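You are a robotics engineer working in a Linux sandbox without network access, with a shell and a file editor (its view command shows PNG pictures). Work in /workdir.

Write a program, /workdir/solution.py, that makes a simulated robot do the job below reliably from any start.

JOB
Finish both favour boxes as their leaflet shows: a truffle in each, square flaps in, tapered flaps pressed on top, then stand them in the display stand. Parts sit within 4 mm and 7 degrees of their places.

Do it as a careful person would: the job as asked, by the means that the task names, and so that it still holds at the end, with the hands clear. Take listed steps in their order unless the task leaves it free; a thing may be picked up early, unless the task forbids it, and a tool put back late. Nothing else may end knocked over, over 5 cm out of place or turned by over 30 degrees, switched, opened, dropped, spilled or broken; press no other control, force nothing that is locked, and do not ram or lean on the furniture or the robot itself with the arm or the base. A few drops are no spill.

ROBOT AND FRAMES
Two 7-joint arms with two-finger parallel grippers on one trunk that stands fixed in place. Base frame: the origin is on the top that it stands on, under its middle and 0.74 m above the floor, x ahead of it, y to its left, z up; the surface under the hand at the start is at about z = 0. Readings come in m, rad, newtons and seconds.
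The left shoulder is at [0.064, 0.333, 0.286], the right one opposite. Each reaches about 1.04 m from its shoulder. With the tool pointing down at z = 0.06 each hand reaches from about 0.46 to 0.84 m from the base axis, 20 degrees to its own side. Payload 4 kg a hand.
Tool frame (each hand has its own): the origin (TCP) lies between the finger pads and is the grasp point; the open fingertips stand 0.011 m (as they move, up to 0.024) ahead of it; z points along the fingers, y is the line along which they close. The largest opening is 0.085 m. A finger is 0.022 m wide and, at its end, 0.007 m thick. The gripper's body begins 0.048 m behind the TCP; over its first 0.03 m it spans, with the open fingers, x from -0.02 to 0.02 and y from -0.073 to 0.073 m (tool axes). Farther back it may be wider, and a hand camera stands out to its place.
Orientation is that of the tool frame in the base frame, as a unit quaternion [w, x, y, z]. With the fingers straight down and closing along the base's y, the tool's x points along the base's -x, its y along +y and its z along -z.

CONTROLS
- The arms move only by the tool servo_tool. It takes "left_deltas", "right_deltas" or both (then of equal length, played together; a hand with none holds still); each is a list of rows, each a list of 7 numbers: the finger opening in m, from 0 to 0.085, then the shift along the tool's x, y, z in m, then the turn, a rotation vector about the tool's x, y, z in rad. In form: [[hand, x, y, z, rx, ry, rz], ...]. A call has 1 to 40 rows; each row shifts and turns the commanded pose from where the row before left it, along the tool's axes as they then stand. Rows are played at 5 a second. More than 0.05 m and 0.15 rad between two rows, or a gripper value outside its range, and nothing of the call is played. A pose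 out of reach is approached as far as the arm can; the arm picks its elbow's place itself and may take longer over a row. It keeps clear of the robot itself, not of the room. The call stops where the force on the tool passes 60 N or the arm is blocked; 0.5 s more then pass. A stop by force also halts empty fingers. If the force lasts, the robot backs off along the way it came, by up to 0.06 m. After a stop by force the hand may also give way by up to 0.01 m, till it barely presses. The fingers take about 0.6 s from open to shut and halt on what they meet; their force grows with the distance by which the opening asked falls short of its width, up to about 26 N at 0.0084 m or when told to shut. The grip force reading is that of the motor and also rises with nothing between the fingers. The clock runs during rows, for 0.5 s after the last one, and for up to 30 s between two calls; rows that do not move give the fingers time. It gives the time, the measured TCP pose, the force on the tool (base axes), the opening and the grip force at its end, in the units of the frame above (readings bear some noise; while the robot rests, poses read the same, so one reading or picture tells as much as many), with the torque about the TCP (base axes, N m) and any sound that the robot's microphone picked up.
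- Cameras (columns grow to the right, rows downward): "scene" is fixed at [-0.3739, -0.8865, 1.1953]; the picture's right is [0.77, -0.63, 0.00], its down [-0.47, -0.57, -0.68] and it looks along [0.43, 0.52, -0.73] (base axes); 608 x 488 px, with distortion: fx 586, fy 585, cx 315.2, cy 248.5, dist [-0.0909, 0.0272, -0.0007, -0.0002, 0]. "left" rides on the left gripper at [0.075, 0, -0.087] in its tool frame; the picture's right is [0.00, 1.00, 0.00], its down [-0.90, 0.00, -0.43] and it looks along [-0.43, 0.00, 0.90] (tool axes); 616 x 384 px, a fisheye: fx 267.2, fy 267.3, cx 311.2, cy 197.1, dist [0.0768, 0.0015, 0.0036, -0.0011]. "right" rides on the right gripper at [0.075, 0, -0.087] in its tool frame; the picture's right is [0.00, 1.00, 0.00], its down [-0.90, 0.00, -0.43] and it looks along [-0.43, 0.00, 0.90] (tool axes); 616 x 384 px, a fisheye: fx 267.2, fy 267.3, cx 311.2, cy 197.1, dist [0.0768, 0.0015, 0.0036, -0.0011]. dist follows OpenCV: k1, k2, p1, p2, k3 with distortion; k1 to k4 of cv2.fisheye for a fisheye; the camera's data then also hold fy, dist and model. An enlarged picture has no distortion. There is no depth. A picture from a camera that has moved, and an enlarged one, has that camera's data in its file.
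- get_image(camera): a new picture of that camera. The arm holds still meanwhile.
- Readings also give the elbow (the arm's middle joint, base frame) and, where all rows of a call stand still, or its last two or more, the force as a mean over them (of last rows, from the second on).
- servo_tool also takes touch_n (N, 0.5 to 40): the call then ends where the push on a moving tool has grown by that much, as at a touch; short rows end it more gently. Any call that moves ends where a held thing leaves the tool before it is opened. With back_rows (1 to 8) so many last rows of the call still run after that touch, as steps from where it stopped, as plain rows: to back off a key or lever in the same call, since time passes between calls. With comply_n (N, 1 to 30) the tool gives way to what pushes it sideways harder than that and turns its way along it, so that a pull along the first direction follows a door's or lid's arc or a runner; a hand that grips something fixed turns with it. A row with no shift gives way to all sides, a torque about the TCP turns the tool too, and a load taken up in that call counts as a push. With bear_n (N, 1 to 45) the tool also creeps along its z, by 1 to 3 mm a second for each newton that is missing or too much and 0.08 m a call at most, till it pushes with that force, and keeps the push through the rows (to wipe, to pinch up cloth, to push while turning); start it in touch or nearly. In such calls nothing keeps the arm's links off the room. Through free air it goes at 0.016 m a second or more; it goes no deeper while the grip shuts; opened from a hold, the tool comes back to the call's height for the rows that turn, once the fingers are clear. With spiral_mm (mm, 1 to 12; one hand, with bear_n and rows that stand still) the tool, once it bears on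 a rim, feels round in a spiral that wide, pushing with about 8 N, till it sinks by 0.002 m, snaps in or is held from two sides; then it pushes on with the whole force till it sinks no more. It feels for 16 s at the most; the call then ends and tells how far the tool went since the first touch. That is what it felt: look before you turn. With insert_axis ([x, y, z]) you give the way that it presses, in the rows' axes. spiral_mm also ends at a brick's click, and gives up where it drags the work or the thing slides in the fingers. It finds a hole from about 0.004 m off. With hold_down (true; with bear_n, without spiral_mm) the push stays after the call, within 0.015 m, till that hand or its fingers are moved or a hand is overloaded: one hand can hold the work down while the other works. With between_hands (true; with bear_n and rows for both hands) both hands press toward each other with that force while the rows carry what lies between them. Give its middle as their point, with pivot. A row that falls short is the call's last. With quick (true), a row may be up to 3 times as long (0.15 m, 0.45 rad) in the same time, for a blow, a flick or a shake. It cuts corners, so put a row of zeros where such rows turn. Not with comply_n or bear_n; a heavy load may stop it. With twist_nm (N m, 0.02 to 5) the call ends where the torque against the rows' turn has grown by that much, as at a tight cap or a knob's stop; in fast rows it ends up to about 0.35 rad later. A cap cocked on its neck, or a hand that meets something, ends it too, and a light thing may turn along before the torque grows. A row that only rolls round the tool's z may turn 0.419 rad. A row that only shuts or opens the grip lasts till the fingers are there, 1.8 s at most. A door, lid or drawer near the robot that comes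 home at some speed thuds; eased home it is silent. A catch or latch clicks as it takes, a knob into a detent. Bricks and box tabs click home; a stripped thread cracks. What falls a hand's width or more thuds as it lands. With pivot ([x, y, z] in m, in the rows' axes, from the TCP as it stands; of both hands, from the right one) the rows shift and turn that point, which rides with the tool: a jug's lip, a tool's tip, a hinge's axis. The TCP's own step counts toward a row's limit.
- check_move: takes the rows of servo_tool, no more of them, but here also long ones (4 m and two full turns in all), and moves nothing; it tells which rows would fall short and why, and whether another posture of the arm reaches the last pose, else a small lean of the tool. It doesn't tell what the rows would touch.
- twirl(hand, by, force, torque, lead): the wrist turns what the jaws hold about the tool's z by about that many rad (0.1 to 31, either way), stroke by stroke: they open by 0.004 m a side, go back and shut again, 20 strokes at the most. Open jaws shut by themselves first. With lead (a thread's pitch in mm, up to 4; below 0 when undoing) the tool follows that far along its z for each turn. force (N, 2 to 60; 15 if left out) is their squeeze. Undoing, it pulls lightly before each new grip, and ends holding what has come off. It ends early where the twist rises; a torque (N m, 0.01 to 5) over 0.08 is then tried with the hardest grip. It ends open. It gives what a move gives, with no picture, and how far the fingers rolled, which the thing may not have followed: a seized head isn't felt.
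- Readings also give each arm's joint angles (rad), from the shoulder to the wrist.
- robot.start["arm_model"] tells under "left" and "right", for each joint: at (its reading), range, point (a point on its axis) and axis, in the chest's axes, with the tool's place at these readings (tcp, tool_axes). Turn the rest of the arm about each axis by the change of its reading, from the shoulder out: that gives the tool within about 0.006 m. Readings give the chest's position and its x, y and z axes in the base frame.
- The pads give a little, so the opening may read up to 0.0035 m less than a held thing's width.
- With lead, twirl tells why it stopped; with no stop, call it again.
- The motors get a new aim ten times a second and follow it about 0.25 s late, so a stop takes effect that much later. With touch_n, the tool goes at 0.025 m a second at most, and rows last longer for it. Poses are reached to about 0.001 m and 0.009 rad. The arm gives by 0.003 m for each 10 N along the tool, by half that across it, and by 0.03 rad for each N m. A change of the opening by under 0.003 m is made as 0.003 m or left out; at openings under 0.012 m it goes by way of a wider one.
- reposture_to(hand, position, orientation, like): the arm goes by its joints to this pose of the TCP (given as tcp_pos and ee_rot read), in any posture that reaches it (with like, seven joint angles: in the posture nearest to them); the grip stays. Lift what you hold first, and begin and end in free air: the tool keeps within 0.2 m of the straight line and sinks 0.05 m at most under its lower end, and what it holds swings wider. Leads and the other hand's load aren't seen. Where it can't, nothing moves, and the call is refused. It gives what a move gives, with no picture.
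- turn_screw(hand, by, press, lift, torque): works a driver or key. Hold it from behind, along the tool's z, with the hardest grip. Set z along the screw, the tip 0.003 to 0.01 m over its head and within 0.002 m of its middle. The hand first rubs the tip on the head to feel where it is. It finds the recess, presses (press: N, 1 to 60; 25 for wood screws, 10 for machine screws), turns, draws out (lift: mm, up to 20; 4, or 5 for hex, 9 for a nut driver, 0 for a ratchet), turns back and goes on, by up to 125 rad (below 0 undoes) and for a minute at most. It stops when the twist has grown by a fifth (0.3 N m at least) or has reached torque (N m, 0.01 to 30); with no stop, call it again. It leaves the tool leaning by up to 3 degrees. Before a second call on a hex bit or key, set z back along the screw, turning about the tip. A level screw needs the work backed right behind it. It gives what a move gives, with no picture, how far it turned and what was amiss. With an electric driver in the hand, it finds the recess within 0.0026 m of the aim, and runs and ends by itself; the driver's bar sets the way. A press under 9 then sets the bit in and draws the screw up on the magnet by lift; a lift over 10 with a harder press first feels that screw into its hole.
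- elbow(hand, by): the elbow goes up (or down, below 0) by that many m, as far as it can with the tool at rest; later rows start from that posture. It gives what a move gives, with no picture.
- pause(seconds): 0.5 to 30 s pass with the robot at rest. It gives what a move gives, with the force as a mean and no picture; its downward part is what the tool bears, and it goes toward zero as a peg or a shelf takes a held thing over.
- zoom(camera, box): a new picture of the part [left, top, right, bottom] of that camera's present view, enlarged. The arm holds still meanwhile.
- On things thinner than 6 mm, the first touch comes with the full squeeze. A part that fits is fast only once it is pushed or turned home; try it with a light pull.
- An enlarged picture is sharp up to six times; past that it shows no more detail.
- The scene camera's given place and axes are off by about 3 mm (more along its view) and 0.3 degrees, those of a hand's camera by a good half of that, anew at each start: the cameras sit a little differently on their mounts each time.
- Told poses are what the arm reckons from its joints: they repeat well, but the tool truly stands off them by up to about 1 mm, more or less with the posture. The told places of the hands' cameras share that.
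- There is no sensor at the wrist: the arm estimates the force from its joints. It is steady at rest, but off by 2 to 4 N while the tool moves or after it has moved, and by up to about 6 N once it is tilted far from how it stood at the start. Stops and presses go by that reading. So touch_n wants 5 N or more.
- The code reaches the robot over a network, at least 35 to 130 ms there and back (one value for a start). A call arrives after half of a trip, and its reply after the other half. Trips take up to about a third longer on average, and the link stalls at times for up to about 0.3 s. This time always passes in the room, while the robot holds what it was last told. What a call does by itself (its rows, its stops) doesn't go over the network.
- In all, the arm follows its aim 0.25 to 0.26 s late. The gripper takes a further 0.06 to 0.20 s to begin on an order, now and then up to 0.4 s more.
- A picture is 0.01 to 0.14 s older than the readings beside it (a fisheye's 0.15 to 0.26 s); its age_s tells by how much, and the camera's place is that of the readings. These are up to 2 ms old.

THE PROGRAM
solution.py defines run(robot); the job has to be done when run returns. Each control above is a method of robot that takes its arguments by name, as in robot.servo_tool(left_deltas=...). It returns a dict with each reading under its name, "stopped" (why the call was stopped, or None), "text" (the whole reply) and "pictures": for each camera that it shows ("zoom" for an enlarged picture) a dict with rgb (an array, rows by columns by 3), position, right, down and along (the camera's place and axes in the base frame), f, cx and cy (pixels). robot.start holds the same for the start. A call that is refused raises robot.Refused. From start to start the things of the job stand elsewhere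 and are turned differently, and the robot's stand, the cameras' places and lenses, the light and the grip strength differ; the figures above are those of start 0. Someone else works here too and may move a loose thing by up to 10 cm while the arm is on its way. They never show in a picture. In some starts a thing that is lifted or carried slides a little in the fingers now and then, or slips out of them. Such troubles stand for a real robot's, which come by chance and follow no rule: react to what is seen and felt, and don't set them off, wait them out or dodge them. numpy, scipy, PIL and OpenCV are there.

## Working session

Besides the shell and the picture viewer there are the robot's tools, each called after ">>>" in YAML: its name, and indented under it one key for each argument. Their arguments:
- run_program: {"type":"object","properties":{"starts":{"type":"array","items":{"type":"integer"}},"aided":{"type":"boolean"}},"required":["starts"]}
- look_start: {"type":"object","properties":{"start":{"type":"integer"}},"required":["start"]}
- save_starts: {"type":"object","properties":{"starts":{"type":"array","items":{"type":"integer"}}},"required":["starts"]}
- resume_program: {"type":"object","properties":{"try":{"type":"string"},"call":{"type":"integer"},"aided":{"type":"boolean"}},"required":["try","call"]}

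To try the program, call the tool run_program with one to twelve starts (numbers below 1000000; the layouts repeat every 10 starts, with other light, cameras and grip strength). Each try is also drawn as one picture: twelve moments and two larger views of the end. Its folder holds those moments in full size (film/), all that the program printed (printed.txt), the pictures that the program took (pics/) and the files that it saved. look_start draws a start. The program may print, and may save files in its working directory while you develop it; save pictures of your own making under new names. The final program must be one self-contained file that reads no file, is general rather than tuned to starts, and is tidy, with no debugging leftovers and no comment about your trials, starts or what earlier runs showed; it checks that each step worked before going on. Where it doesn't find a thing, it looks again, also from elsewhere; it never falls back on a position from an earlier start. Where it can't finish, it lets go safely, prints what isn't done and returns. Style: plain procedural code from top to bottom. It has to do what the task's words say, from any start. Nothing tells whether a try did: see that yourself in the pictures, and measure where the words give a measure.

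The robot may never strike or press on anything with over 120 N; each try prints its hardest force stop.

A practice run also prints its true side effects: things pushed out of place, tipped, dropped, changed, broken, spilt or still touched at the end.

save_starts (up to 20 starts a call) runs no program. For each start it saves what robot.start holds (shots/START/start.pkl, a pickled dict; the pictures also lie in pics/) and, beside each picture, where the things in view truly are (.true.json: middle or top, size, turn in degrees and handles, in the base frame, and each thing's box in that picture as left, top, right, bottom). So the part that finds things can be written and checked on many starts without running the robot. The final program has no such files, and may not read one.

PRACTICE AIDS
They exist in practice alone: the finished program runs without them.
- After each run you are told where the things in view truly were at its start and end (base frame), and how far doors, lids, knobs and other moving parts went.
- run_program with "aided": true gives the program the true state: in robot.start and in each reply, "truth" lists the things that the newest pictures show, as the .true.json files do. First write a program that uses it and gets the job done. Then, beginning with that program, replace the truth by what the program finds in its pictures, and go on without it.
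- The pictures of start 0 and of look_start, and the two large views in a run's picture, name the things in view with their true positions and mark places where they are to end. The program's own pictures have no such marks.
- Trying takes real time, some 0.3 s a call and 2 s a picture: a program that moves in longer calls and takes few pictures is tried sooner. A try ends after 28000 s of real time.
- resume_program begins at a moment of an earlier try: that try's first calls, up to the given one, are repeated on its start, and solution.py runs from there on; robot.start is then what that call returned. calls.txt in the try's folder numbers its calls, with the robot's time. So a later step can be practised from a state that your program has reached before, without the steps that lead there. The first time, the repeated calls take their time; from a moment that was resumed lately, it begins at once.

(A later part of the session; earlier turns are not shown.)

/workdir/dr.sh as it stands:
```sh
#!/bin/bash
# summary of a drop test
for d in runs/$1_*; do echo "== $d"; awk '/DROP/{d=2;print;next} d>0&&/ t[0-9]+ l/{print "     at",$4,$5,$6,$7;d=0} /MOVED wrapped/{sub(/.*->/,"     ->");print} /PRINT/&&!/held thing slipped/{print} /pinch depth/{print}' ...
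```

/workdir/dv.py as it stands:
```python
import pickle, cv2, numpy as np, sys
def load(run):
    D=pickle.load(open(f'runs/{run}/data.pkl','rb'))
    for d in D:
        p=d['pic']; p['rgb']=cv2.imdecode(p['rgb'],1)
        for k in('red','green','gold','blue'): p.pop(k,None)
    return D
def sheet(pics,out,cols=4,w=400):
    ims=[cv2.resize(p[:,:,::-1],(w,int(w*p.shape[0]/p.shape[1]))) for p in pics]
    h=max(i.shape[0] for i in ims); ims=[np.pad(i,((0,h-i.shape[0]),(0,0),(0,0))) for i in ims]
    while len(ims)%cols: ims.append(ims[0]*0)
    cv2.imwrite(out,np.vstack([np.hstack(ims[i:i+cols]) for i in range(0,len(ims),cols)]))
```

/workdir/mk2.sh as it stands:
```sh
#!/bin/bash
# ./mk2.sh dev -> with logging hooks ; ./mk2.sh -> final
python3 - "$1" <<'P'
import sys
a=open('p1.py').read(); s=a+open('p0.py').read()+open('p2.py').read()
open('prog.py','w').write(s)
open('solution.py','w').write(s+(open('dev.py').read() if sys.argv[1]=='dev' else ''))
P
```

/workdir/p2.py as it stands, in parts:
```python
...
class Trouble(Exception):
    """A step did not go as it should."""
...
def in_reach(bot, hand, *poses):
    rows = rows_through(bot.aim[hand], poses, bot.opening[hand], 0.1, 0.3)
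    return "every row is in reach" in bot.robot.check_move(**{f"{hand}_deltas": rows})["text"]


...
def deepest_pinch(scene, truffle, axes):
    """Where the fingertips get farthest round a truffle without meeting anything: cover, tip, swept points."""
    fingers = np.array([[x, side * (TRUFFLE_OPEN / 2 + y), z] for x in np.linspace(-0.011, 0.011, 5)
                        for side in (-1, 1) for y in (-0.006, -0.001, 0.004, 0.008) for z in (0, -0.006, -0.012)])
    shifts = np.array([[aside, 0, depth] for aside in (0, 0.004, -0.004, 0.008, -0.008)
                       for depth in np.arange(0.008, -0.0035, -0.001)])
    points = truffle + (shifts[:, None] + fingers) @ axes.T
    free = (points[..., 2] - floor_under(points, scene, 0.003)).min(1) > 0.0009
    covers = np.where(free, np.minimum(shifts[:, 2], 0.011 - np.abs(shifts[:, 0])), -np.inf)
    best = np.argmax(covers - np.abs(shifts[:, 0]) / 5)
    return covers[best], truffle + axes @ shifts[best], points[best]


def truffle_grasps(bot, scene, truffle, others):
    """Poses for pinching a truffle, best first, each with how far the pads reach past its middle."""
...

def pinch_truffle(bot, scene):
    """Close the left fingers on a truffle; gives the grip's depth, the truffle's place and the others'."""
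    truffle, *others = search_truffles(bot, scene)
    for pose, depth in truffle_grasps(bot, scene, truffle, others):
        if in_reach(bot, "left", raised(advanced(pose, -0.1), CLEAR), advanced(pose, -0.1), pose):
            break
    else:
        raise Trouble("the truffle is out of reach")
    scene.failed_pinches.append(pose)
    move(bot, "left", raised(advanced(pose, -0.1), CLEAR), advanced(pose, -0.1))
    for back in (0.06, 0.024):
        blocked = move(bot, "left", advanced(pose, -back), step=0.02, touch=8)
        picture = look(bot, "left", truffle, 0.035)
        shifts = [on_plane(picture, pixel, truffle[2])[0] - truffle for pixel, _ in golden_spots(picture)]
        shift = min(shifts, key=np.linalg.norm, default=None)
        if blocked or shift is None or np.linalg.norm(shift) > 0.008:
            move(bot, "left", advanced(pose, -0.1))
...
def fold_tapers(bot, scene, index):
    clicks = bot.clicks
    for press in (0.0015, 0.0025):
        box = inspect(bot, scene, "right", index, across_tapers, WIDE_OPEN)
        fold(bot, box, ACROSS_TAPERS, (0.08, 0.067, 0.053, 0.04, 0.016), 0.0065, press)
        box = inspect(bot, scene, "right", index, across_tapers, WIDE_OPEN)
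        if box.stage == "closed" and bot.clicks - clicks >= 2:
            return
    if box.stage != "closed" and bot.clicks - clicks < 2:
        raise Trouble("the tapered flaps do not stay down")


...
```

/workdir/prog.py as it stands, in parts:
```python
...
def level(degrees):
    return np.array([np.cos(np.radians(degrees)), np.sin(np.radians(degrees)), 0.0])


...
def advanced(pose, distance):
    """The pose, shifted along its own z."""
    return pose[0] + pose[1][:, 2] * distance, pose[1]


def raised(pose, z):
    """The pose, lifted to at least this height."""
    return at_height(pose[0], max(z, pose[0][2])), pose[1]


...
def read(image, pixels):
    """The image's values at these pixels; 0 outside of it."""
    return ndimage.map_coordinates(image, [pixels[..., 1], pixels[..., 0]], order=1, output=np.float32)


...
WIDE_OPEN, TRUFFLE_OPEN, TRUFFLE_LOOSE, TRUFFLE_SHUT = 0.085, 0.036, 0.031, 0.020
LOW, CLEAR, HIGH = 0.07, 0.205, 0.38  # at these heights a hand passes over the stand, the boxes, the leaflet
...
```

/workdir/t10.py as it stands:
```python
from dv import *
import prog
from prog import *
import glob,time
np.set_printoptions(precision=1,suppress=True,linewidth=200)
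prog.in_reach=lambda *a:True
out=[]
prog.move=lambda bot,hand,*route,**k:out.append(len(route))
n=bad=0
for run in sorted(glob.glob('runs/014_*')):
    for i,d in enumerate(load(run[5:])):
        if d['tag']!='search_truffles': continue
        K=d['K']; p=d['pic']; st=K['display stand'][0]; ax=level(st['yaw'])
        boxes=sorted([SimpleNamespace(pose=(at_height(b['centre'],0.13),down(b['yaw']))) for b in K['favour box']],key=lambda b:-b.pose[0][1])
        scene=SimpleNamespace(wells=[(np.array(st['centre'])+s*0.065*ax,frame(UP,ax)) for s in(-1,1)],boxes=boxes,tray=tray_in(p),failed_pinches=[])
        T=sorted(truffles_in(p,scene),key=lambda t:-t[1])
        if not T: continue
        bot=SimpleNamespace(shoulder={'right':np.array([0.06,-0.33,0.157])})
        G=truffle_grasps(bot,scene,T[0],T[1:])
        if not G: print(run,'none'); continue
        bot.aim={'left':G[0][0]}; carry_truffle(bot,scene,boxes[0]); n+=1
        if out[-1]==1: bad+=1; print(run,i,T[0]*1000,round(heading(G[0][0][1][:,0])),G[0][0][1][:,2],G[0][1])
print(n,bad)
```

>>> run_program:
  starts: [27,28,29,30,32,35]
  aided: true

```text
start 27: the program ran to its end; ended at 206 s after 124 calls; force stops 0; side effects: none; picture: runs/018_start27/film.png
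truly, at the start (base frame, m): display stand middle [0.206, -0.187, 0.011], turned -90.0 degrees; favour box middle [0.107, 0.173, 0.07], turned -87.0 degrees; wrapped truffle middle [0.094, -0.166, 0.015], turned -50.0 degrees; favour box middle [0.114, 0.043, 0.07], turned -87.0 degrees; wrapped truffle middle [0.094, -0.225, 0.015], turned -10.0 degrees; favour box leaflet middle [0.426, 0.004, 0.133], turned -84.0 degrees; folded cream t-shirt middle [0.312, -0.655, 0.031], turned -89.0 degrees; folded cream t-shirt middle [0.315, -0.651, 0.01], turned -91.0 degrees; second favour box back square flap middle [0.133, 0.028, 0.143], turned to 6.0 degrees (shut 90.0, open 6.0); second favour box back tapered flap middle [0.135, 0.064, 0.143], turned to -15.0 degrees (shut 90.0, open -15.0); second favour box front tapered flap middle [0.097, 0.022, 0.144], turned to -16.0 degrees (shut 90.0, open -16.0); second favour box front square flap middle [0.098, 0.058, 0.144], turned to 5.0 degrees (shut 90.0, open 5.0); first favour box back square flap middle [0.126, 0.157, 0.143], turned to 6.0 degrees (shut 90.0, open 6.0); first favour box back tapered flap middle [0.127, 0.194, 0.143], turned to -15.0 degrees (shut 90.0, open -15.0); first favour box front tapered flap middle [0.09, 0.152, 0.144], turned to -16.0 degrees (shut 90.0, open -16.0); first favour box front square flap middle [0.091, 0.188, 0.144], turned to 5.0 degrees (shut 90.0, open 5.0)
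truly, at the end (base frame, m): display stand middle [0.206, -0.187, 0.011], turned -90.0 degrees; favour box middle [0.107, 0.173, 0.07], turned -87.0 degrees; wrapped truffle middle [0.111, 0.042, 0.068], turned 93.0 degrees; favour box middle [0.112, 0.043, 0.07], turned -87.0 degrees; folded cream t-shirt middle [0.312, -0.655, 0.031], turned -89.0 degrees; folded cream t-shirt middle [0.315, -0.651, 0.01], turned -91.0 degrees; first favour box back tapered flap middle [0.127, 0.194, 0.143], turned to -15.0 degrees (shut 90.0, open -15.0); first favour box front square flap middle [0.091, 0.188, 0.144], turned to 5.0 degrees (shut 90.0, open 5.0)
truly, parts that move: second favour box back square flap turns from 90 (shut) to 6 (open) degrees: 6 at the start, 6 to 6 on the way, 6 at the end; second favour box back tapered flap turns from 90 (shut) to -15 (open) degrees: -15 at the start, -16.3 to -15 on the way, -16.3 at the end; second favour box front tapered flap turns from 90 (shut) to -16 (open) degrees: -16 at the start, -16 to -16 on the way, -16 at the end; second favour box front square flap turns from 90 (shut) to 5 (open) degrees: 5 at the start, 5 to 5 on the way, 5 at the end; first favour box back square flap turns from 90 (shut) to 6 (open) degrees: 6 at the start, 6 to 6 on the way, 6 at the end; first favour box back tapered flap turns from 90 (shut) to -15 (open) degrees: -15 at the start, -15 to -15 on the way, -15 at the end; first favour box front tapered flap turns from 90 (shut) to -16 (open) degrees: -16 at the start, -16.2 to -16 on the way, -16.2 at the end; first favour box front square flap turns from 90 (shut) to 5 (open) degrees: 5 at the start, 5 to 5 on the way, 5 at the end

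start 28: the program ran to its end; ended at 284 s after 173 calls; force stops 0; side effects: none; picture: runs/018_start28/film.png
truly, at the start (base frame, m): display stand middle [0.231, -0.163, 0.011], turned -95.0 degrees; favour box middle [0.11, 0.176, 0.07], turned -90.0 degrees; wrapped truffle middle [0.098, -0.157, 0.015], turned 17.0 degrees; favour box middle [0.11, 0.046, 0.07], turned -90.0 degrees; wrapped truffle middle [0.096, -0.225, 0.015], turned 0.0 degrees; favour box leaflet middle [0.431, -0.036, 0.133], turned -89.0 degrees; second favour box back square flap middle [0.128, 0.03, 0.143], turned to 6.0 degrees (shut 90.0, open 6.0); second favour box back tapered flap middle [0.132, 0.066, 0.143], turned to -15.0 degrees (shut 90.0, open -15.0); folded cream t-shirt middle [0.312, -0.655, 0.031], turned -89.0 degrees; second favour box front tapered flap middle [0.092, 0.026, 0.144], turned to -16.0 degrees (shut 90.0, open -16.0); second favour box front square flap middle [0.095, 0.063, 0.144], turned to 5.0 degrees (shut 90.0, open 5.0); folded cream t-shirt middle [0.315, -0.651, 0.01], turned -91.0 degrees; first favour box back square flap middle [0.128, 0.16, 0.143], turned to 6.0 degrees (shut 90.0, open 6.0); first favour box back tapered flap middle [0.131, 0.196, 0.143], turned to -15.0 degrees (shut 90.0, open -15.0); first favour box front tapered flap middle [0.092, 0.156, 0.144], turned to -16.0 degrees (shut 90.0, open -16.0); first favour box front square flap middle [0.095, 0.193, 0.144], turned to 5.0 degrees (shut 90.0, open 5.0)
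truly, at the end (base frame, m): display stand middle [0.231, -0.163, 0.011], turned -95.0 degrees; favour box middle [0.11, 0.176, 0.07], turned -90.0 degrees; favour box middle [0.111, 0.046, 0.07], turned -90.0 degrees; wrapped truffle middle [0.111, 0.042, 0.068], turned 72.0 degrees; folded cream t-shirt middle [0.312, -0.655, 0.031], turned -89.0 degrees; folded cream t-shirt middle [0.315, -0.651, 0.01], turned -91.0 degrees; first favour box back tapered flap middle [0.133, 0.196, 0.143], turned to -15.0 degrees (shut 90.0, open -15.0); first favour box front square flap middle [0.097, 0.193, 0.144], turned to 5.0 degrees (shut 90.0, open 5.0)
truly, parts that move: second favour box back square flap turns from 90 (shut) to 6 (open) degrees: 6 at the start, 6 to 6 on the way, 6 at the end; second favour box back tapered flap turns from 90 (shut) to -15 (open) degrees: -15 at the start, -21.4 to -15 on the way, -21.4 at the end; second favour box front tapered flap turns from 90 (shut) to -16 (open) degrees: -16 at the start, -23.8 to -16 on the way, -23.8 at the end; second favour box front square flap turns from 90 (shut) to 5 (open) degrees: 5 at the start, 5 to 5 on the way, 5 at the end; first favour box back square flap turns from 90 (shut) to 6 (open) degrees: 6 at the start, 6 to 6 on the way, 6 at the end; first favour box back tapered flap turns from 90 (shut) to -15 (open) degrees: -15 at the start, -15 to -15 on the way, -15 at the end; first favour box front tapered flap turns from 90 (shut) to -16 (open) degrees: -16 at the start, -16 to -16 on the way, -16 at the end; first favour box front square flap turns from 90 (shut) to 5 (open) degrees: 5 at the start, 5 to 5 on the way, 5 at the end

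start 29: the program ran to its end; ended at 254 s after 149 calls; force stops 0; side effects: none; picture: runs/018_start29/film.png
truly, at the start (base frame, m): display stand middle [0.246, -0.179, 0.011], turned -92.0 degrees; favour box middle [0.129, 0.186, 0.07], turned -90.0 degrees; wrapped truffle middle [0.118, -0.178, 0.015], turned -169.0 degrees; favour box middle [0.129, 0.056, 0.07], turned -90.0 degrees; wrapped truffle middle [0.09, -0.229, 0.015], turned -13.0 degrees; favour box leaflet middle [0.436, -0.039, 0.133], turned -93.0 degrees; second favour box back square flap middle [0.147, 0.039, 0.143], turned to 6.0 degrees (shut 90.0, open 6.0); second favour box back tapered flap middle [0.151, 0.076, 0.143], turned to -15.0 degrees (shut 90.0, open -15.0); second favour box front tapered flap middle [0.111, 0.036, 0.144], turned to -16.0 degrees (shut 90.0, open -16.0); second favour box front square flap middle [0.114, 0.072, 0.144], turned to 5.0 degrees (shut 90.0, open 5.0); first favour box back square flap middle [0.147, 0.169, 0.143], turned to 6.0 degrees (shut 90.0, open 6.0); first favour box back tapered flap middle [0.151, 0.206, 0.143], turned to -15.0 degrees (shut 90.0, open -15.0); first favour box front tapered flap middle [0.111, 0.166, 0.144], turned to -16.0 degrees (shut 90.0, open -16.0); first favour box front square flap middle [0.114, 0.202, 0.144], turned to 5.0 degrees (shut 90.0, open 5.0); folded cream t-shirt middle [0.312, -0.655, 0.031], turned -89.0 degrees; folded cream t-shirt middle [0.315, -0.651, 0.01], turned -91.0 degrees
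truly, at the end (base frame, m): display stand middle [0.246, -0.179, 0.011], turned -92.0 degrees; favour box middle [0.127, 0.186, 0.07], turned -90.0 degrees; wrapped truffle middle [0.126, 0.185, 0.072], turned 28.0 degrees; favour box middle [0.129, 0.056, 0.07], turned -90.0 degrees; wrapped truffle middle [0.129, 0.059, 0.07], turned -19.0 degrees; folded cream t-shirt middle [0.312, -0.655, 0.031], turned -89.0 degrees; folded cream t-shirt middle [0.315, -0.651, 0.01], turned -91.0 degrees; first favour box back tapered flap middle [0.147, 0.206, 0.143], turned to -19.1 degrees (shut 90.0, open -15.0)
truly, parts that move: second favour box back square flap turns from 90 (shut) to 6 (open) degrees: 6 at the start, 6 to 6 on the way, 6 at the end; second favour box back tapered flap turns from 90 (shut) to -15 (open) degrees: -15 at the start, -15 to -15 on the way, -15 at the end; second favour box front tapered flap turns from 90 (shut) to -16 (open) degrees: -16 at the start, -16 to -16 on the way, -16 at the end; second favour box front square flap turns from 90 (shut) to 5 (open) degrees: 5 at the start, 5 to 5 on the way, 5 at the end; first favour box back square flap turns from 90 (shut) to 6 (open) degrees: 6 at the start, 6 to 6 on the way, 6 at the end; first favour box back tapered flap turns from 90 (shut) to -15 (open) degrees: -15 at the start, -19.1 to -15 on the way, -19.1 at the end; first favour box front tapered flap turns from 90 (shut) to -16 (open) degrees: -16 at the start, -16 to -16 on the way, -16 at the end; first favour box front square flap turns from 90 (shut) to 5 (open) degrees: 5 at the start, 5 to 5 on the way, 5 at the end

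start 30: the program ran to its end; ended at 287 s after 174 calls; force stops 0; side effects: none; picture: runs/018_start30/film.png
truly, at the start (base frame, m): display stand middle [0.209, -0.188, 0.011], turned -84.0 degrees; favour box middle [0.11, 0.181, 0.07], turned -87.0 degrees; wrapped truffle middle [0.079, -0.161, 0.015], turned -96.0 degrees; favour box middle [0.116, 0.051, 0.07], turned -87.0 degrees; wrapped truffle middle [0.041, -0.249, 0.015], turned 18.0 degrees; favour box leaflet middle [0.412, 0.061, 0.133], turned -89.0 degrees; second favour box back square flap middle [0.135, 0.035, 0.143], turned to 6.0 degrees (shut 90.0, open 6.0); second favour box back tapered flap middle [0.136, 0.072, 0.143], turned to -15.0 degrees (shut 90.0, open -15.0); second favour box front tapered flap middle [0.098, 0.03, 0.144], turned to -16.0 degrees (shut 90.0, open -16.0); second favour box front square flap middle [0.1, 0.067, 0.144], turned to 5.0 degrees (shut 90.0, open 5.0); folded cream t-shirt middle [0.312, -0.655, 0.031], turned -89.0 degrees; folded cream t-shirt middle [0.315, -0.651, 0.01], turned -91.0 degrees; first favour box back square flap middle [0.129, 0.165, 0.143], turned to 6.0 degrees (shut 90.0, open 6.0); first favour box front tapered flap middle [0.093, 0.16, 0.144], turned to -16.0 degrees (shut 90.0, open -16.0); first favour box back tapered flap middle [0.131, 0.202, 0.143], turned to -15.0 degrees (shut 90.0, open -15.0); first favour box front square flap middle [0.094, 0.197, 0.144], turned to 5.0 degrees (shut 90.0, open 5.0)
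truly, at the end (base frame, m): display stand middle [0.209, -0.188, 0.011], turned -84.0 degrees; favour box middle [0.107, 0.181, 0.07], turned -87.0 degrees; favour box middle [0.113, 0.051, 0.07], turned -88.0 degrees; wrapped truffle middle [0.113, 0.046, 0.072], turned 119.0 degrees; folded cream t-shirt middle [0.312, -0.655, 0.031], turned -89.0 degrees; folded cream t-shirt middle [0.315, -0.651, 0.01], turned -91.0 degrees; first favour box back tapered flap middle [0.125, 0.201, 0.144], turned to -15.2 degrees (shut 90.0, open -15.0); first favour box front square flap middle [0.089, 0.196, 0.143], turned to 5.0 degrees (shut 90.0, open 5.0); first favour box back square flap middle [0.123, 0.165, 0.144], turned to 6.0 degrees (shut 90.0, open 6.0)
truly, parts that move: second favour box back square flap turns from 90 (shut) to 6 (open) degrees: 6 at the start, 6 to 6 on the way, 6 at the end; second favour box back tapered flap turns from 90 (shut) to -15 (open) degrees: -15 at the start, -16.6 to -15 on the way, -16.6 at the end; second favour box front tapered flap turns from 90 (shut) to -16 (open) degrees: -16 at the start, -19.3 to -16 on the way, -19.3 at the end; second favour box front square flap turns from 90 (shut) to 5 (open) degrees: 5 at the start, 5 to 5 on the way, 5 at the end; first favour box back square flap turns from 90 (shut) to 6 (open) degrees: 6 at the start, 6 to 6 on the way, 6 at the end; first favour box front tapered flap turns from 90 (shut) to -16 (open) degrees: -16 at the start, -16.3 to -16 on the way, -16.3 at the end; first favour box back tapered flap turns from 90 (shut) to -15 (open) degrees: -15 at the start, -15.2 to -15 on the way, -15.2 at the end; first favour box front square flap turns from 90 (shut) to 5 (open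) degrees: 5 at the start, 5 to 5 on the way, 5 at the end

start 32: the program ran to its end; ended at 340 s after 268 calls; force stops 0; side effects: none; picture: runs/018_start32/film.png
truly, at the start (base frame, m): display stand middle [0.249, -0.17, 0.011], turned -91.0 degrees; favour box middle [0.122, 0.191, 0.07], turned -94.0 degrees; wrapped truffle middle [0.117, -0.179, 0.015], turned -80.0 degrees; favour box middle [0.113, 0.061, 0.07], turned -94.0 degrees; wrapped truffle middle [0.118, -0.231, 0.015], turned -156.0 degrees; favour box leaflet middle [0.44, -0.027, 0.133], turned -89.0 degrees; second favour box back square flap middle [0.13, 0.044, 0.143], turned to 6.0 degrees (shut 90.0, open 6.0); second favour box back tapered flap middle [0.136, 0.079, 0.143], turned to -15.0 degrees (shut 90.0, open -15.0); second favour box front tapered flap middle [0.093, 0.042, 0.144], turned to -16.0 degrees (shut 90.0, open -16.0); second favour box front square flap middle [0.099, 0.079, 0.144], turned to 5.0 degrees (shut 90.0, open 5.0); first favour box back square flap middle [0.139, 0.173, 0.143], turned to 6.0 degrees (shut 90.0, open 6.0); first favour box back tapered flap middle [0.145, 0.209, 0.143], turned to -15.0 degrees (shut 90.0, open -15.0); folded cream t-shirt middle [0.312, -0.655, 0.031], turned -89.0 degrees; first favour box front tapered flap middle [0.102, 0.172, 0.144], turned to -16.0 degrees (shut 90.0, open -16.0); folded cream t-shirt middle [0.315, -0.651, 0.01], turned -91.0 degrees; first favour box front square flap middle [0.108, 0.208, 0.144], turned to 5.0 degrees (shut 90.0, open 5.0)
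truly, at the end (base frame, m): display stand middle [0.249, -0.17, 0.011], turned -91.0 degrees; favour box middle [0.122, 0.191, 0.07], turned -94.0 degrees; favour box middle [0.113, 0.061, 0.07], turned -94.0 degrees; wrapped truffle middle [0.326, 0.242, 0.011], turned -64.0 degrees; folded cream t-shirt middle [0.312, -0.655, 0.031], turned -89.0 degrees; folded cream t-shirt middle [0.315, -0.651, 0.01], turned -91.0 degrees; first favour box back tapered flap middle [0.147, 0.21, 0.142], turned to -22.2 degrees (shut 90.0, open -15.0); first favour box front square flap middle [0.11, 0.208, 0.144], turned to 5.0 degrees (shut 90.0, open 5.0); first favour box back square flap middle [0.14, 0.173, 0.143], turned to 6.0 degrees (shut 90.0, open 6.0); first favour box front tapered flap middle [0.103, 0.172, 0.144], turned to -18.8 degrees (shut 90.0, open -16.0)
truly, parts that move: second favour box back square flap turns from 90 (shut) to 6 (open) degrees: 6 at the start, 6 to 6 on the way, 6 at the end; second favour box back tapered flap turns from 90 (shut) to -15 (open) degrees: -15 at the start, -15 to -15 on the way, -15 at the end; second favour box front tapered flap turns from 90 (shut) to -16 (open) degrees: -16 at the start, -16 to -16 on the way, -16 at the end; second favour box front square flap turns from 90 (shut) to 5 (open) degrees: 5 at the start, 5 to 5 on the way, 5 at the end; first favour box back square flap turns from 90 (shut) to 6 (open) degrees: 6 at the start, 6 to 6 on the way, 6 at the end; first favour box back tapered flap turns from 90 (shut) to -15 (open) degrees: -15 at the start, -22.2 to -15 on the way, -22.2 at the end; first favour box front tapered flap turns from 90 (shut) to -16 (open) degrees: -16 at the start, -18.8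 to -16 on the way, -18.8 at the end; first favour box front square flap turns from 90 (shut) to 5 (open) degrees: 5 at the start, 5 to 5 on the way, 5 at the end

start 35: the program ran to its end; ended at 253 s after 149 calls; force stops 0; side effects: none; picture: runs/018_start35/film.png
truly, at the start (base frame, m): display stand middle [0.226, -0.173, 0.011], turned -92.0 degrees; favour box middle [0.111, 0.175, 0.07], turned -90.0 degrees; wrapped truffle middle [0.104, -0.164, 0.015], turned -60.0 degrees; favour box middle [0.111, 0.045, 0.07], turned -90.0 degrees; wrapped truffle middle [0.094, -0.222, 0.015], turned -20.0 degrees; favour box leaflet middle [0.442, 0.015, 0.133], turned -95.0 degrees; second favour box back square flap middle [0.129, 0.029, 0.143], turned to 6.0 degrees (shut 90.0, open 6.0); second favour box back tapered flap middle [0.133, 0.065, 0.143], turned to -15.0 degrees (shut 90.0, open -15.0); second favour box front tapered flap middle [0.093, 0.025, 0.144], turned to -16.0 degrees (shut 90.0, open -16.0); second favour box front square flap middle [0.096, 0.062, 0.144], turned to 5.0 degrees (shut 90.0, open 5.0); first favour box back square flap middle [0.129, 0.159, 0.143], turned to 6.0 degrees (shut 90.0, open 6.0); folded cream t-shirt middle [0.312, -0.655, 0.031], turned -89.0 degrees; first favour box back tapered flap middle [0.133, 0.195, 0.143], turned to -15.0 degrees (shut 90.0, open -15.0); first favour box front tapered flap middle [0.093, 0.155, 0.144], turned to -16.0 degrees (shut 90.0, open -16.0); folded cream t-shirt middle [0.315, -0.651, 0.01], turned -91.0 degrees; first favour box front square flap middle [0.096, 0.192, 0.144], turned to 5.0 degrees (shut 90.0, open 5.0)
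truly, at the end (base frame, m): display stand middle [0.226, -0.173, 0.011], turned -92.0 degrees; favour box middle [0.112, 0.175, 0.07], turned -90.0 degrees; favour box middle [0.108, 0.045, 0.07], turned -90.0 degrees; wrapped truffle middle [0.107, 0.046, 0.073], turned 122.0 degrees; folded cream t-shirt middle [0.312, -0.655, 0.031], turned -89.0 degrees; folded cream t-shirt middle [0.315, -0.651, 0.01], turned -91.0 degrees; first favour box back tapered flap middle [0.135, 0.195, 0.142], turned to -17.9 degrees (shut 90.0, open -15.0); first favour box front square flap middle [0.098, 0.191, 0.144], turned to 5.0 degrees (shut 90.0, open 5.0)
truly, parts that move: second favour box back square flap turns from 90 (shut) to 6 (open) degrees: 6 at the start, 6 to 6 on the way, 6 at the end; second favour box back tapered flap turns from 90 (shut) to -15 (open) degrees: -15 at the start, -15 to -15 on the way, -15 at the end; second favour box front tapered flap turns from 90 (shut) to -16 (open) degrees: -16 at the start, -16 to -16 on the way, -16 at the end; second favour box front square flap turns from 90 (shut) to 5 (open) degrees: 5 at the start, 5 to 5 on the way, 5 at the end; first favour box back square flap turns from 90 (shut) to 6 (open) degrees: 6 at the start, 6 to 6 on the way, 6 at the end; first favour box back tapered flap turns from 90 (shut) to -15 (open) degrees: -15 at the start, -17.9 to -15 on the way, -17.9 at the end; first favour box front tapered flap turns from 90 (shut) to -16 (open) degrees: -16 at the start, -18 to -16 on the way, -18 at the end; first favour box front square flap turns from 90 (shut) to 5 (open) degrees: 5 at the start, 5 to 5 on the way, 5 at the end
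```

```bash
cd /workdir && ./dr.sh 018
```

```text
== runs/018_start27
 pinch depth 8.0
 DROP 14 of 33| -> [0.321, -0.023, 0.012] -2.0 104| at [229.3 -28.8 70.1] F| pinch depth 7.0
 DROP 31 of 39| -> [0.212, 0.079, 0.012] 110.0 108| at [228.1 143.7 70.2] F| 2 pinch depth 7.0| Stopping: end of the drop test. Not done: folding the square flaps, folding the tapered flaps, standing the boxes.|

== runs/018_start28
 pinch depth 7.0
 DROP 10 of 40| -> [0.172, 0.032, 0.013] 57.0 48| at [ 189.1 -130.5 70.1]| pinch depth 7.0
 DROP 3 of 9| -> [0.215, 0.009, 0.012] 64.0 82| at [225.4 17.9 114.3] F| pinch depth 8.0| -> [0.153, -0.253, 0.012] -28.0 89| Trying again: the fingers missed the truffle.| Trying again: the truffle is no longer in its place.| pinch depth 8.0| Trying again: the fingers missed the truffle.| pinch depth 6.0
 DROP 4 of 7| at [113.4 47.5 165.9] F| Stopping: end of the drop test. Not done: folding the square flaps, folding the tapered flaps, standing the boxes.|

== runs/018_start29
 pinch depth 7.0
 DROP 18 of 40| at [ 239.1 -130.4 70.7]| pinch depth 0.0
 DROP 28 of 31| -> [0.092, -0.17, 0.015] 56.0 0| at [ 92.8 -169. 41.5]| pinch depth 8.0| pinch depth 7.0
 DROP 5 of 10| -> [0.327, -0.101, 0.012] -153.0 83| at [130.9 57.8 206.8] F| pinch depth 7.0
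 DROP 21 of 35| at [245. -59.2 69.8] F| pinch depth 6.0| Stopping: end of the drop test. Not done: folding the square flaps, folding the tapered flaps, standing the boxes.|

== runs/018_start30
 pinch depth 7.0
 DROP 20 of 40| at [ 230.8 -121.3 70.2]| pinch depth 0.0
 DROP 10 of 30| at [ 125.1 -146.8 76.3]| pinch depth 8.0| pinch depth 0.0| -> [0.061, -0.223, 0.017] 18.0 1| pinch depth 7.0
 DROP 2 of 30| -> [0.062, -0.233, 0.015] -27.0 178| at [ 103.9 -198.8 70.4]| pinch depth 7.0
 DROP 15 of 30| at [232.1 -89.6 70.4] F| pinch depth 0.0| -> [0.053, -0.163, 0.019] -11.0 43| pinch depth 8.0| Stopping: end of the drop test. Not done: folding the square flaps, folding the tapered flaps, standing the boxes.|

== runs/018_start32
 pinch depth 7.0
 DROP 30 of 40| -> [0.234, -0.016, 0.011] 70.0 0| at [238.4 39.8 70. ]| 2 pinch depth 7.0
 DROP 24 of 33| -> [0.282, 0.04, 0.011] -35.0 0| at [240.3 15.6 70.6] F| -> [0.235, 0.08, 0.011] -33.0 0| Trying again: the truffle is no longer in its place.| pinch depth 8.0
 DROP 3 of 11| -> [0.326, 0.242, 0.011] -64.0 0| at [146.2 62.8 204.9] F| 4 Trying again: the left hand stopped short (out of reach).| Stopping: the left hand stopped short (out of reach). Not done: filling the boxes, folding the square flaps, folding the tapered flaps, standing the boxes.|

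== runs/018_start35
 pinch depth 8.0
 DROP 7 of 33| -> [0.072, -0.203, 0.015] -79.0 130| at [ 215.5 -126.9 70.| Trying again: the truffle is no longer in its place.| pinch depth 1.0
 DROP 0 of 11| -> [0.083, -0.197, 0.015] -91.0 130| at [ 83.9 -184.2 41.7]| pinch depth 0.0| -> [0.105, -0.164, 0.017] -91.0 130| pinch depth 8.0| pinch depth 7.0
 DROP 24 of 30| -> [0.312, -0.003, 0.011] -40.0 0| at [230.9 45.6 69.4] F| pinch depth 8.0
 DROP 9 of 10| at [114.4 44.9 206. ]| Stopping: end of the drop test. Not done: folding the square flaps, folding the tapered flaps, standing the boxes.|
```

```bash
cd /workdir && grep -A200 "DROP 3 of 11" runs/018_start32/log.txt | sed 's/  */ /g; s/head pan, tilt: \[[^]]*\]//' | cut -c1-260 | grep -v " box " | awk '!/check/ || (c++<3)' | sed -n '4,24p'; grep -B8 -A1 "missed" runs/018_start28/log.txt | sed 's/  */ /g; s/head pan, tilt: \[[^]]*\]//' | cut -c1-200
```

```text
PRINT Trying again: the held thing slipped out of the fingers.
121 t205 l [189.6 61.9 205. ] F [1.1 0. 0.6] w36.3 g0 [ 1.1 0.1 -0. 2.1 0. 0.9 1.8]
124 t209 l [ 130.2 -129.9 219.6] F [1. 1. 0.4] w36.3 g0 [ 1.5 0.4 0.1 1.6 -0.1 1.1 0.2]
 truffles 30 [] true [[0.122, 0.191, 0.072], [0.326, 0.242, 0.011]]
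127 t212 l [ 220.3 -200.3 260.4] F [-0.7 -0.6 0.1] w36.3 g0 [ 1.3 0.4 0.1 1.6 -0.2 0.9 0.5]
 truffles 31 [] true [[0.122, 0.191, 0.072], [0.326, 0.242, 0.011]]
130 t216 l [ 220.6 -150.1 260. ] F [0.6 0.3 0.6] w36.3 g0 [ 1.1 0.5 -0.2 1.3 0.1 1.3 1.7]
 truffles 32 [[323.0, 238.0, 11.0]] true [[0.122, 0.191, 0.072], [0.326, 0.242, 0.011]]
133 t220 l [303.1 238. 126.6] F [ 0.2 -0.5 1.3] w36.3 g0 [0.6 0.1 0.2 2.5 0.1 0.4 2.6]
134 t223 l [309.7 237.5 86. ] F [0.6 0.1 1.2] w36.3 g0 [ 0.3 0.3 -0.2 2.5 0.7 0.2 2. ]
136 t227 l [316.6 237.1 50.7] F [-0.3 -0.6 0.2] w36.3 g0 [-0.4 1.1 -1.5 2.5 1.5 1.3 1. ]
138 t229 l [317.9 239.6 48.7] F [ 0.7 -0.8 0.4] w36.3 g0 [-0.4 1.1 -1.5 2.5 1.5 1.3 1. ] left hand out of reach, approached as far as the arm can: row 2 (row 2: joint 4 at its end (1 is at the shoulder); short by 0.005 m and 0.0 rad)
PRINT Trying again: the left hand stopped short (out of reach).
140 t232 l [189.9 62.6 206.1] F [-0.5 -0.1 0.2] w36.3 g0 [ 0. 0.7 -1.6 2.1 0.7 1.2 1. ]
143 t236 l [ 130.5 -129.6 220.8] F [-0.3 0.6 1.5] w36.3 g0 [ 0.9 0.6 -0.9 1.5 0.5 1.2 -0.3]
 truffles 36 [] true [[0.122, 0.191, 0.072], [0.326, 0.242, 0.011]]
146 t239 l [ 221. -200. 260.6] F [-0.2 0. -0.4] w36.3 g0 [ 0.6 0.6 -1. 1.5 0.6 0.9 -0.1]
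 truffles 37 [] true [[0.122, 0.191, 0.072], [0.326, 0.242, 0.011]]
149 t243 l [ 220. -149.6 259.7] F [ 0.5 -0.9 -0.2] w36.3 g0 [ 0.7 0.8 -1.3 1.3 0.8 1.5 1.1]
 truffles 38 [[323.0, 237.0, 11.0]] true [[0.122, 0.191, 0.072], [0.326, 0.242, 0.011]]
151 check left hand would fall short: row 8, 9, 10, 11, 12, 13 (row 8: joint 4 at its end (1 is at t
 truffles 19 [[156.0, -250.0, 11.0]] true [[0.219, 0.008, 0.011], [0.153, -0.252, 0.012]]
78 t136 l [ 211.8 -250.4 115.1] F [-2.2 -0.8 1.9] w36.3 g0 [ 0.8 1.2 -0.8 0.9 0.2 1.4 1.8]
79 t139 l [ 191.7 -250. 80.8] F [-1.5 0.3 0.3] w36.3 g0 [ 0.8 1.2 -0.8 1. 0.2 1.3 1.8]
81 t141 l [ 174.4 -250.4 49.6] F [-2.6 0.2 2.1] w36.3 g0 [ 0.8 1.2 -0.8 1. 0.2 1.2 1.8]
83 t142 l [ 171.6 -250. 46. ] F [-2.1 -1.3 3.6] w36.3 g0 [ 0.8 1.2 -0.8 1. 0.2 1.2 1.8] stopped in row 4 (left hand): the force on the tool changed by as much as was asked; the commanded pose now lies
84 t144 l [ 172.6 -250. 46.3] F [-2.4 -1.5 1.8] w36.3 g0 [ 0.8 1.2 -0.8 1. 0.2 1.2 1.8]
85 t145 l [ 172.6 -250.1 46.5] F [-2.7 -1.5 1.8] w36.3 g0 [ 0.8 1.2 -0.8 1. 0.2 1.2 1.8]
86 t147 l [ 222.4 -250. 133.8] F [-1.2 -1.6 -0.5] w36.3 g0 [ 0.8 1.2 -0.8 0.8 0.2 1.5 1.8]
PRINT Trying again: the fingers missed the truffle.
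88 t151 l [186.9 176.1 205.7] F [ 0.2 -2.8 0.3] w36.3 g0 [-0. -0.2 -0.8 2.3 -0.1 0.9 2.3]
--
 truffles 33 [[156.0, -251.0, 11.0]] true [[0.112, 0.178, 0.072], [0.153, -0.252, 0.012]]
135 t223 l [ 211.7 -251.5 115.4] F [-1.4 -2.1 2.1] w35.9 g0 [ 0.9 1.1 -0.4 0.9 -0.1 1.4 2. ]
136 t226 l [ 192.3 -250.8 80.9] F [-2.1 -1.2 3.1] w35.9 g0 [ 0.9 1.1 -0.4 1. -0.1 1.3 2. ]
138 t228 l [ 174.4 -251.3 50. ] F [ 0.1 -1.2 1.9] w35.9 g0 [ 1. 1.1 -0.4 1. -0.1 1.2 2. ]
140 t230 l [ 171.5 -251.1 46.1] F [-1.1 -1.1 2.2] w35.9 g0 [ 1. 1.1 -0.4 1. -0.1 1.2 2. ] stopped in row 4 (left hand): the force on the tool changed by as much as was asked; the commanded pose now li
141 t231 l [ 172.4 -250.5 47. ] F [-1.5 -1.8 1.3] w35.9 g0 [ 1. 1.1 -0.4 1. -0.1 1.2 2. ]
142 t232 l [ 172.3 -250.5 47.1] F [-1.6 -1.7 1.3] w35.9 g0 [ 1. 1.1 -0.4 1. -0.1 1.2 2. ]
143 t234 l [ 222.4 -250.5 133.6] F [-2.5 -0.1 2.2] w35.9 g0 [ 0.9 1.1 -0.4 0.8 -0.1 1.5 2. ]
PRINT Trying again: the fingers missed the truffle.
145 t237 l [188. 47. 204.4] F [-0.8 -0.5 -1. ] w35.9 g0 [ 0.8 0.2 -0.4 2.1 0.1 0.9 1.7]
```

```bash
cd /workdir && python3 - <<'P'
s=open('p2.py').read()
def rep(a,b):
    global s
    assert s.count(a)==1,(s.count(a),a)
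    s=s.replace(a,b)
rep('''                        for side in (-1, 1) for y in (-0.006, -0.001, 0.004, 0.008) for z in (0, -0.006, -0.012)])''',
'''                        for side in (-1, 1) for y in (-0.006, -0.001, 0.004, 0.008) for z in np.linspace(0, -0.03, 6)])''')
rep('''def pinch_truffle(bot, scene):''','''def choose_grasp(bot, grasps):
    """The first of the grasps that the arm reaches, if possible with some play for a correction."""
    for play in (0.006, 0):
        for pose, depth in grasps:
            round_it = [(pose[0] + play * level(angle), pose[1]) for angle in (0, 90, 180, 270)]
            if in_reach(bot, "left", raised(advanced(pose, -0.1), CLEAR), advanced(pose, -0.1), pose, *round_it):
                return pose, depth
    raise Trouble("the truffle is out of reach")


def pinch_truffle(bot, scene):''')
rep('''    for pose, depth in truffle_grasps(bot, scene, truffle, others):
        if in_reach(bot, "left", raised(advanced(pose, -0.1), CLEAR), advanced(pose, -0.1), pose):
            break
    else:
        raise Trouble("the truffle is out of reach")
''','''    pose, depth = choose_grasp(bot, truffle_grasps(bot, scene, truffle, others))
''')
rep('(0.08, 0.067, 0.053, 0.04, 0.016)','(WIDE_OPEN, 0.078, 0.067, 0.053, 0.04, 0.016)')
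open('p2.py','w').write(s)
P
./mk2.sh dev; sed -i 's/G=truffle_grasps(bot,scene,T\[0\],T\[1:\])/t0=time.time(); G=truffle_grasps(bot,scene,T[0],T[1:]); print(run[5:],i,f"{time.time()-t0:.1f}s",len(G),T[0]*1000,[(round(heading(g[0][1][:,0])),round(np.degrees(np.arcsin(g[0][1][2,0]))),round(g[1]*1000)) for g in G[:3]])/' t10.py; python3 t10.py
```

```text
014_start23 6 1.2s 206 [  70.5 -168.8   15.1] [(-165, 0, 8), (-15, 0, 8), (-180, 0, 8)]
014_start23 12 1.1s 37 [  79.9 -250.8   15.1] [(-90, 45, 7), (-75, 45, 6), (-90, 40, 7)]
014_start25 6 1.1s 200 [ 103.  -163.3   15.1] [(-45, 0, 8), (-75, 5, 8), (-30, 0, 8)]
014_start25 12 1.1s 90 [  93.1 -220.9   15.1] [(30, -10, 8), (30, -15, 7), (-90, 30, 7)]
014_start30 6 1.2s 215 [  79.9 -162.8   15.1] [(-180, 0, 7), (0, 0, 7), (-180, 5, 7)]
014_start30 12 1.2s 28 [  42.4 -249.9   15.1] [(-90, 45, 0), (-105, 45, 0), (-75, 45, 0)]
014_start30 15 1.1s 77 [  63.1 -222.    15.1] [(-90, 35, 7), (-105, 35, 7), (-75, 35, 7)]
014_start31 6 1.1s 220 [  71.2 -147.2   15.1] [(-45, 0, 2), (-135, 0, 2), (-150, 0, 2)]
014_start31 9 1.1s 206 [  57.9 -167.8   15.1] [(-165, 0, 8), (-15, 0, 8), (-180, 0, 8)]
014_start31 15 1.2s 70 [ 100.4 -231.4   15.1] [(30, -20, 1), (15, -25, 1), (30, -25, 1)]
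014_start31 18 1.1s 152 [  67.5 -198.4   15.1] [(15, -10, 8), (-60, 20, 7), (30, -10, 8)]
014_start32 6 1.1s 203 [ 118.3 -178.2   15.1] [(-180, 0, 7), (0, 0, 7), (15, 0, 8)]
014_start32 12 1.1s 91 [ 118.5 -230.4   15.1] [(-135, 30, 7), (-135, 35, 7), (-135, 45, 7)]
014_start33 6 1.1s 205 [  68.6 -167.7   15.1] [(-165, 0, 8), (-15, 0, 8), (-180, 0, 8)]
014_start33 10 1.1s 183 [  92.  -186.8   15.1] [(0, -5, 7), (0, -10, 7), (-180, 0, 7)]
014_start33 16 1.1s 35 [  77.8 -250.3   15.1] [(-90, 45, 7), (-75, 45, 6), (-90, 40, 7)]
014_start34 6 1.2s 200 [  31.7 -181.    15.1] [(-165, 0, 7), (-180, 0, 8), (0, 0, 8)]
014_start34 12 1.2s 31 [ 113.4 -265.9   11.1] [(0, -35, 7), (0, -30, 6), (15, -40, 5)]
014_start35 6 1.2s 200 [ 106.1 -165.6   15.1] [(-45, 0, 8), (-30, 0, 8), (-75, 5, 8)]
014_start35 12 1.2s 89 [  96.3 -222.5   15.1] [(30, -10, 8), (15, -15, 7), (30, -15, 7)]
014_start36 6 1.2s 213 [  47.4 -165.6   15.1] [(-165, 0, 8), (-15, 0, 8), (-150, 0, 8)]
014_start36 12 1.2s 67 [  59.  -222.8   15.1] [(-15, 45, 7), (-15, 40, 6), (-15, 35, 7)]
014_start37 6 1.2s 202 [  93.5 -166.8   15.1] [(-30, 0, 8), (-165, 0, 8), (-15, 0, 8)]
014_start37 12 1.2s 83 [  93.8 -224.6   15.1] [(30, -15, 7), (30, -10, 8), (-75, 30, 7)]
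014_start37 16 1.3s 153 [ 138.9 -146.9   20.1] [(-180, 0, 7), (0, 0, 7), (-180, 5, 7)]
014_start37 20 1.3s 189 [ 138.9 -146.9   21.1] [(-180, 0, 7), (0, 0, 7), (-180, 5, 7)]
014_start37 24 1.3s 153 [ 139.  -146.6   20.1] [(-180, 0, 7), (0, 0, 7), (-180, 5, 7)]
014_start37 28 1.2s 152 [ 138.6 -147.    20.1] [(-180, 0, 7), (0, 0, 7), (-180, 5, 7)]
014_start37 32 1.2s 153 [ 138.9 -146.8   20.1] [(-180, 0, 7), (0, 0, 7), (-180, 5, 7)]
014_start38 6 1.2s 216 [ 100.  -158.8   15.1] [(-15, 35, 7), (-135, 40, 7), (-15, 40, 7)]
014_start38 12 1.2s 83 [  98.3 -226.1   15.1] [(30, -10, 8), (30, -15, 7), (-75, 30, 7)]
014_start38 16 1.2s 153 [  85.1 -199.    15.1] [(15, -10, 8), (30, -10, 8), (30, -5, 8)]
014_start39 6 1.2s 200 [ 117.9 -179.8   15.1] [(-180, 15, 7), (0, -15, 7), (-180, 20, 7)]
014_start39 12 1.2s 74 [  90.1 -230.4   15.1] [(30, -15, 7), (30, -20, 7), (-90, 35, 7)]
34 0
```

```bash
cd /workdir && ./mk2.sh dev
```

```text
(no output)
```

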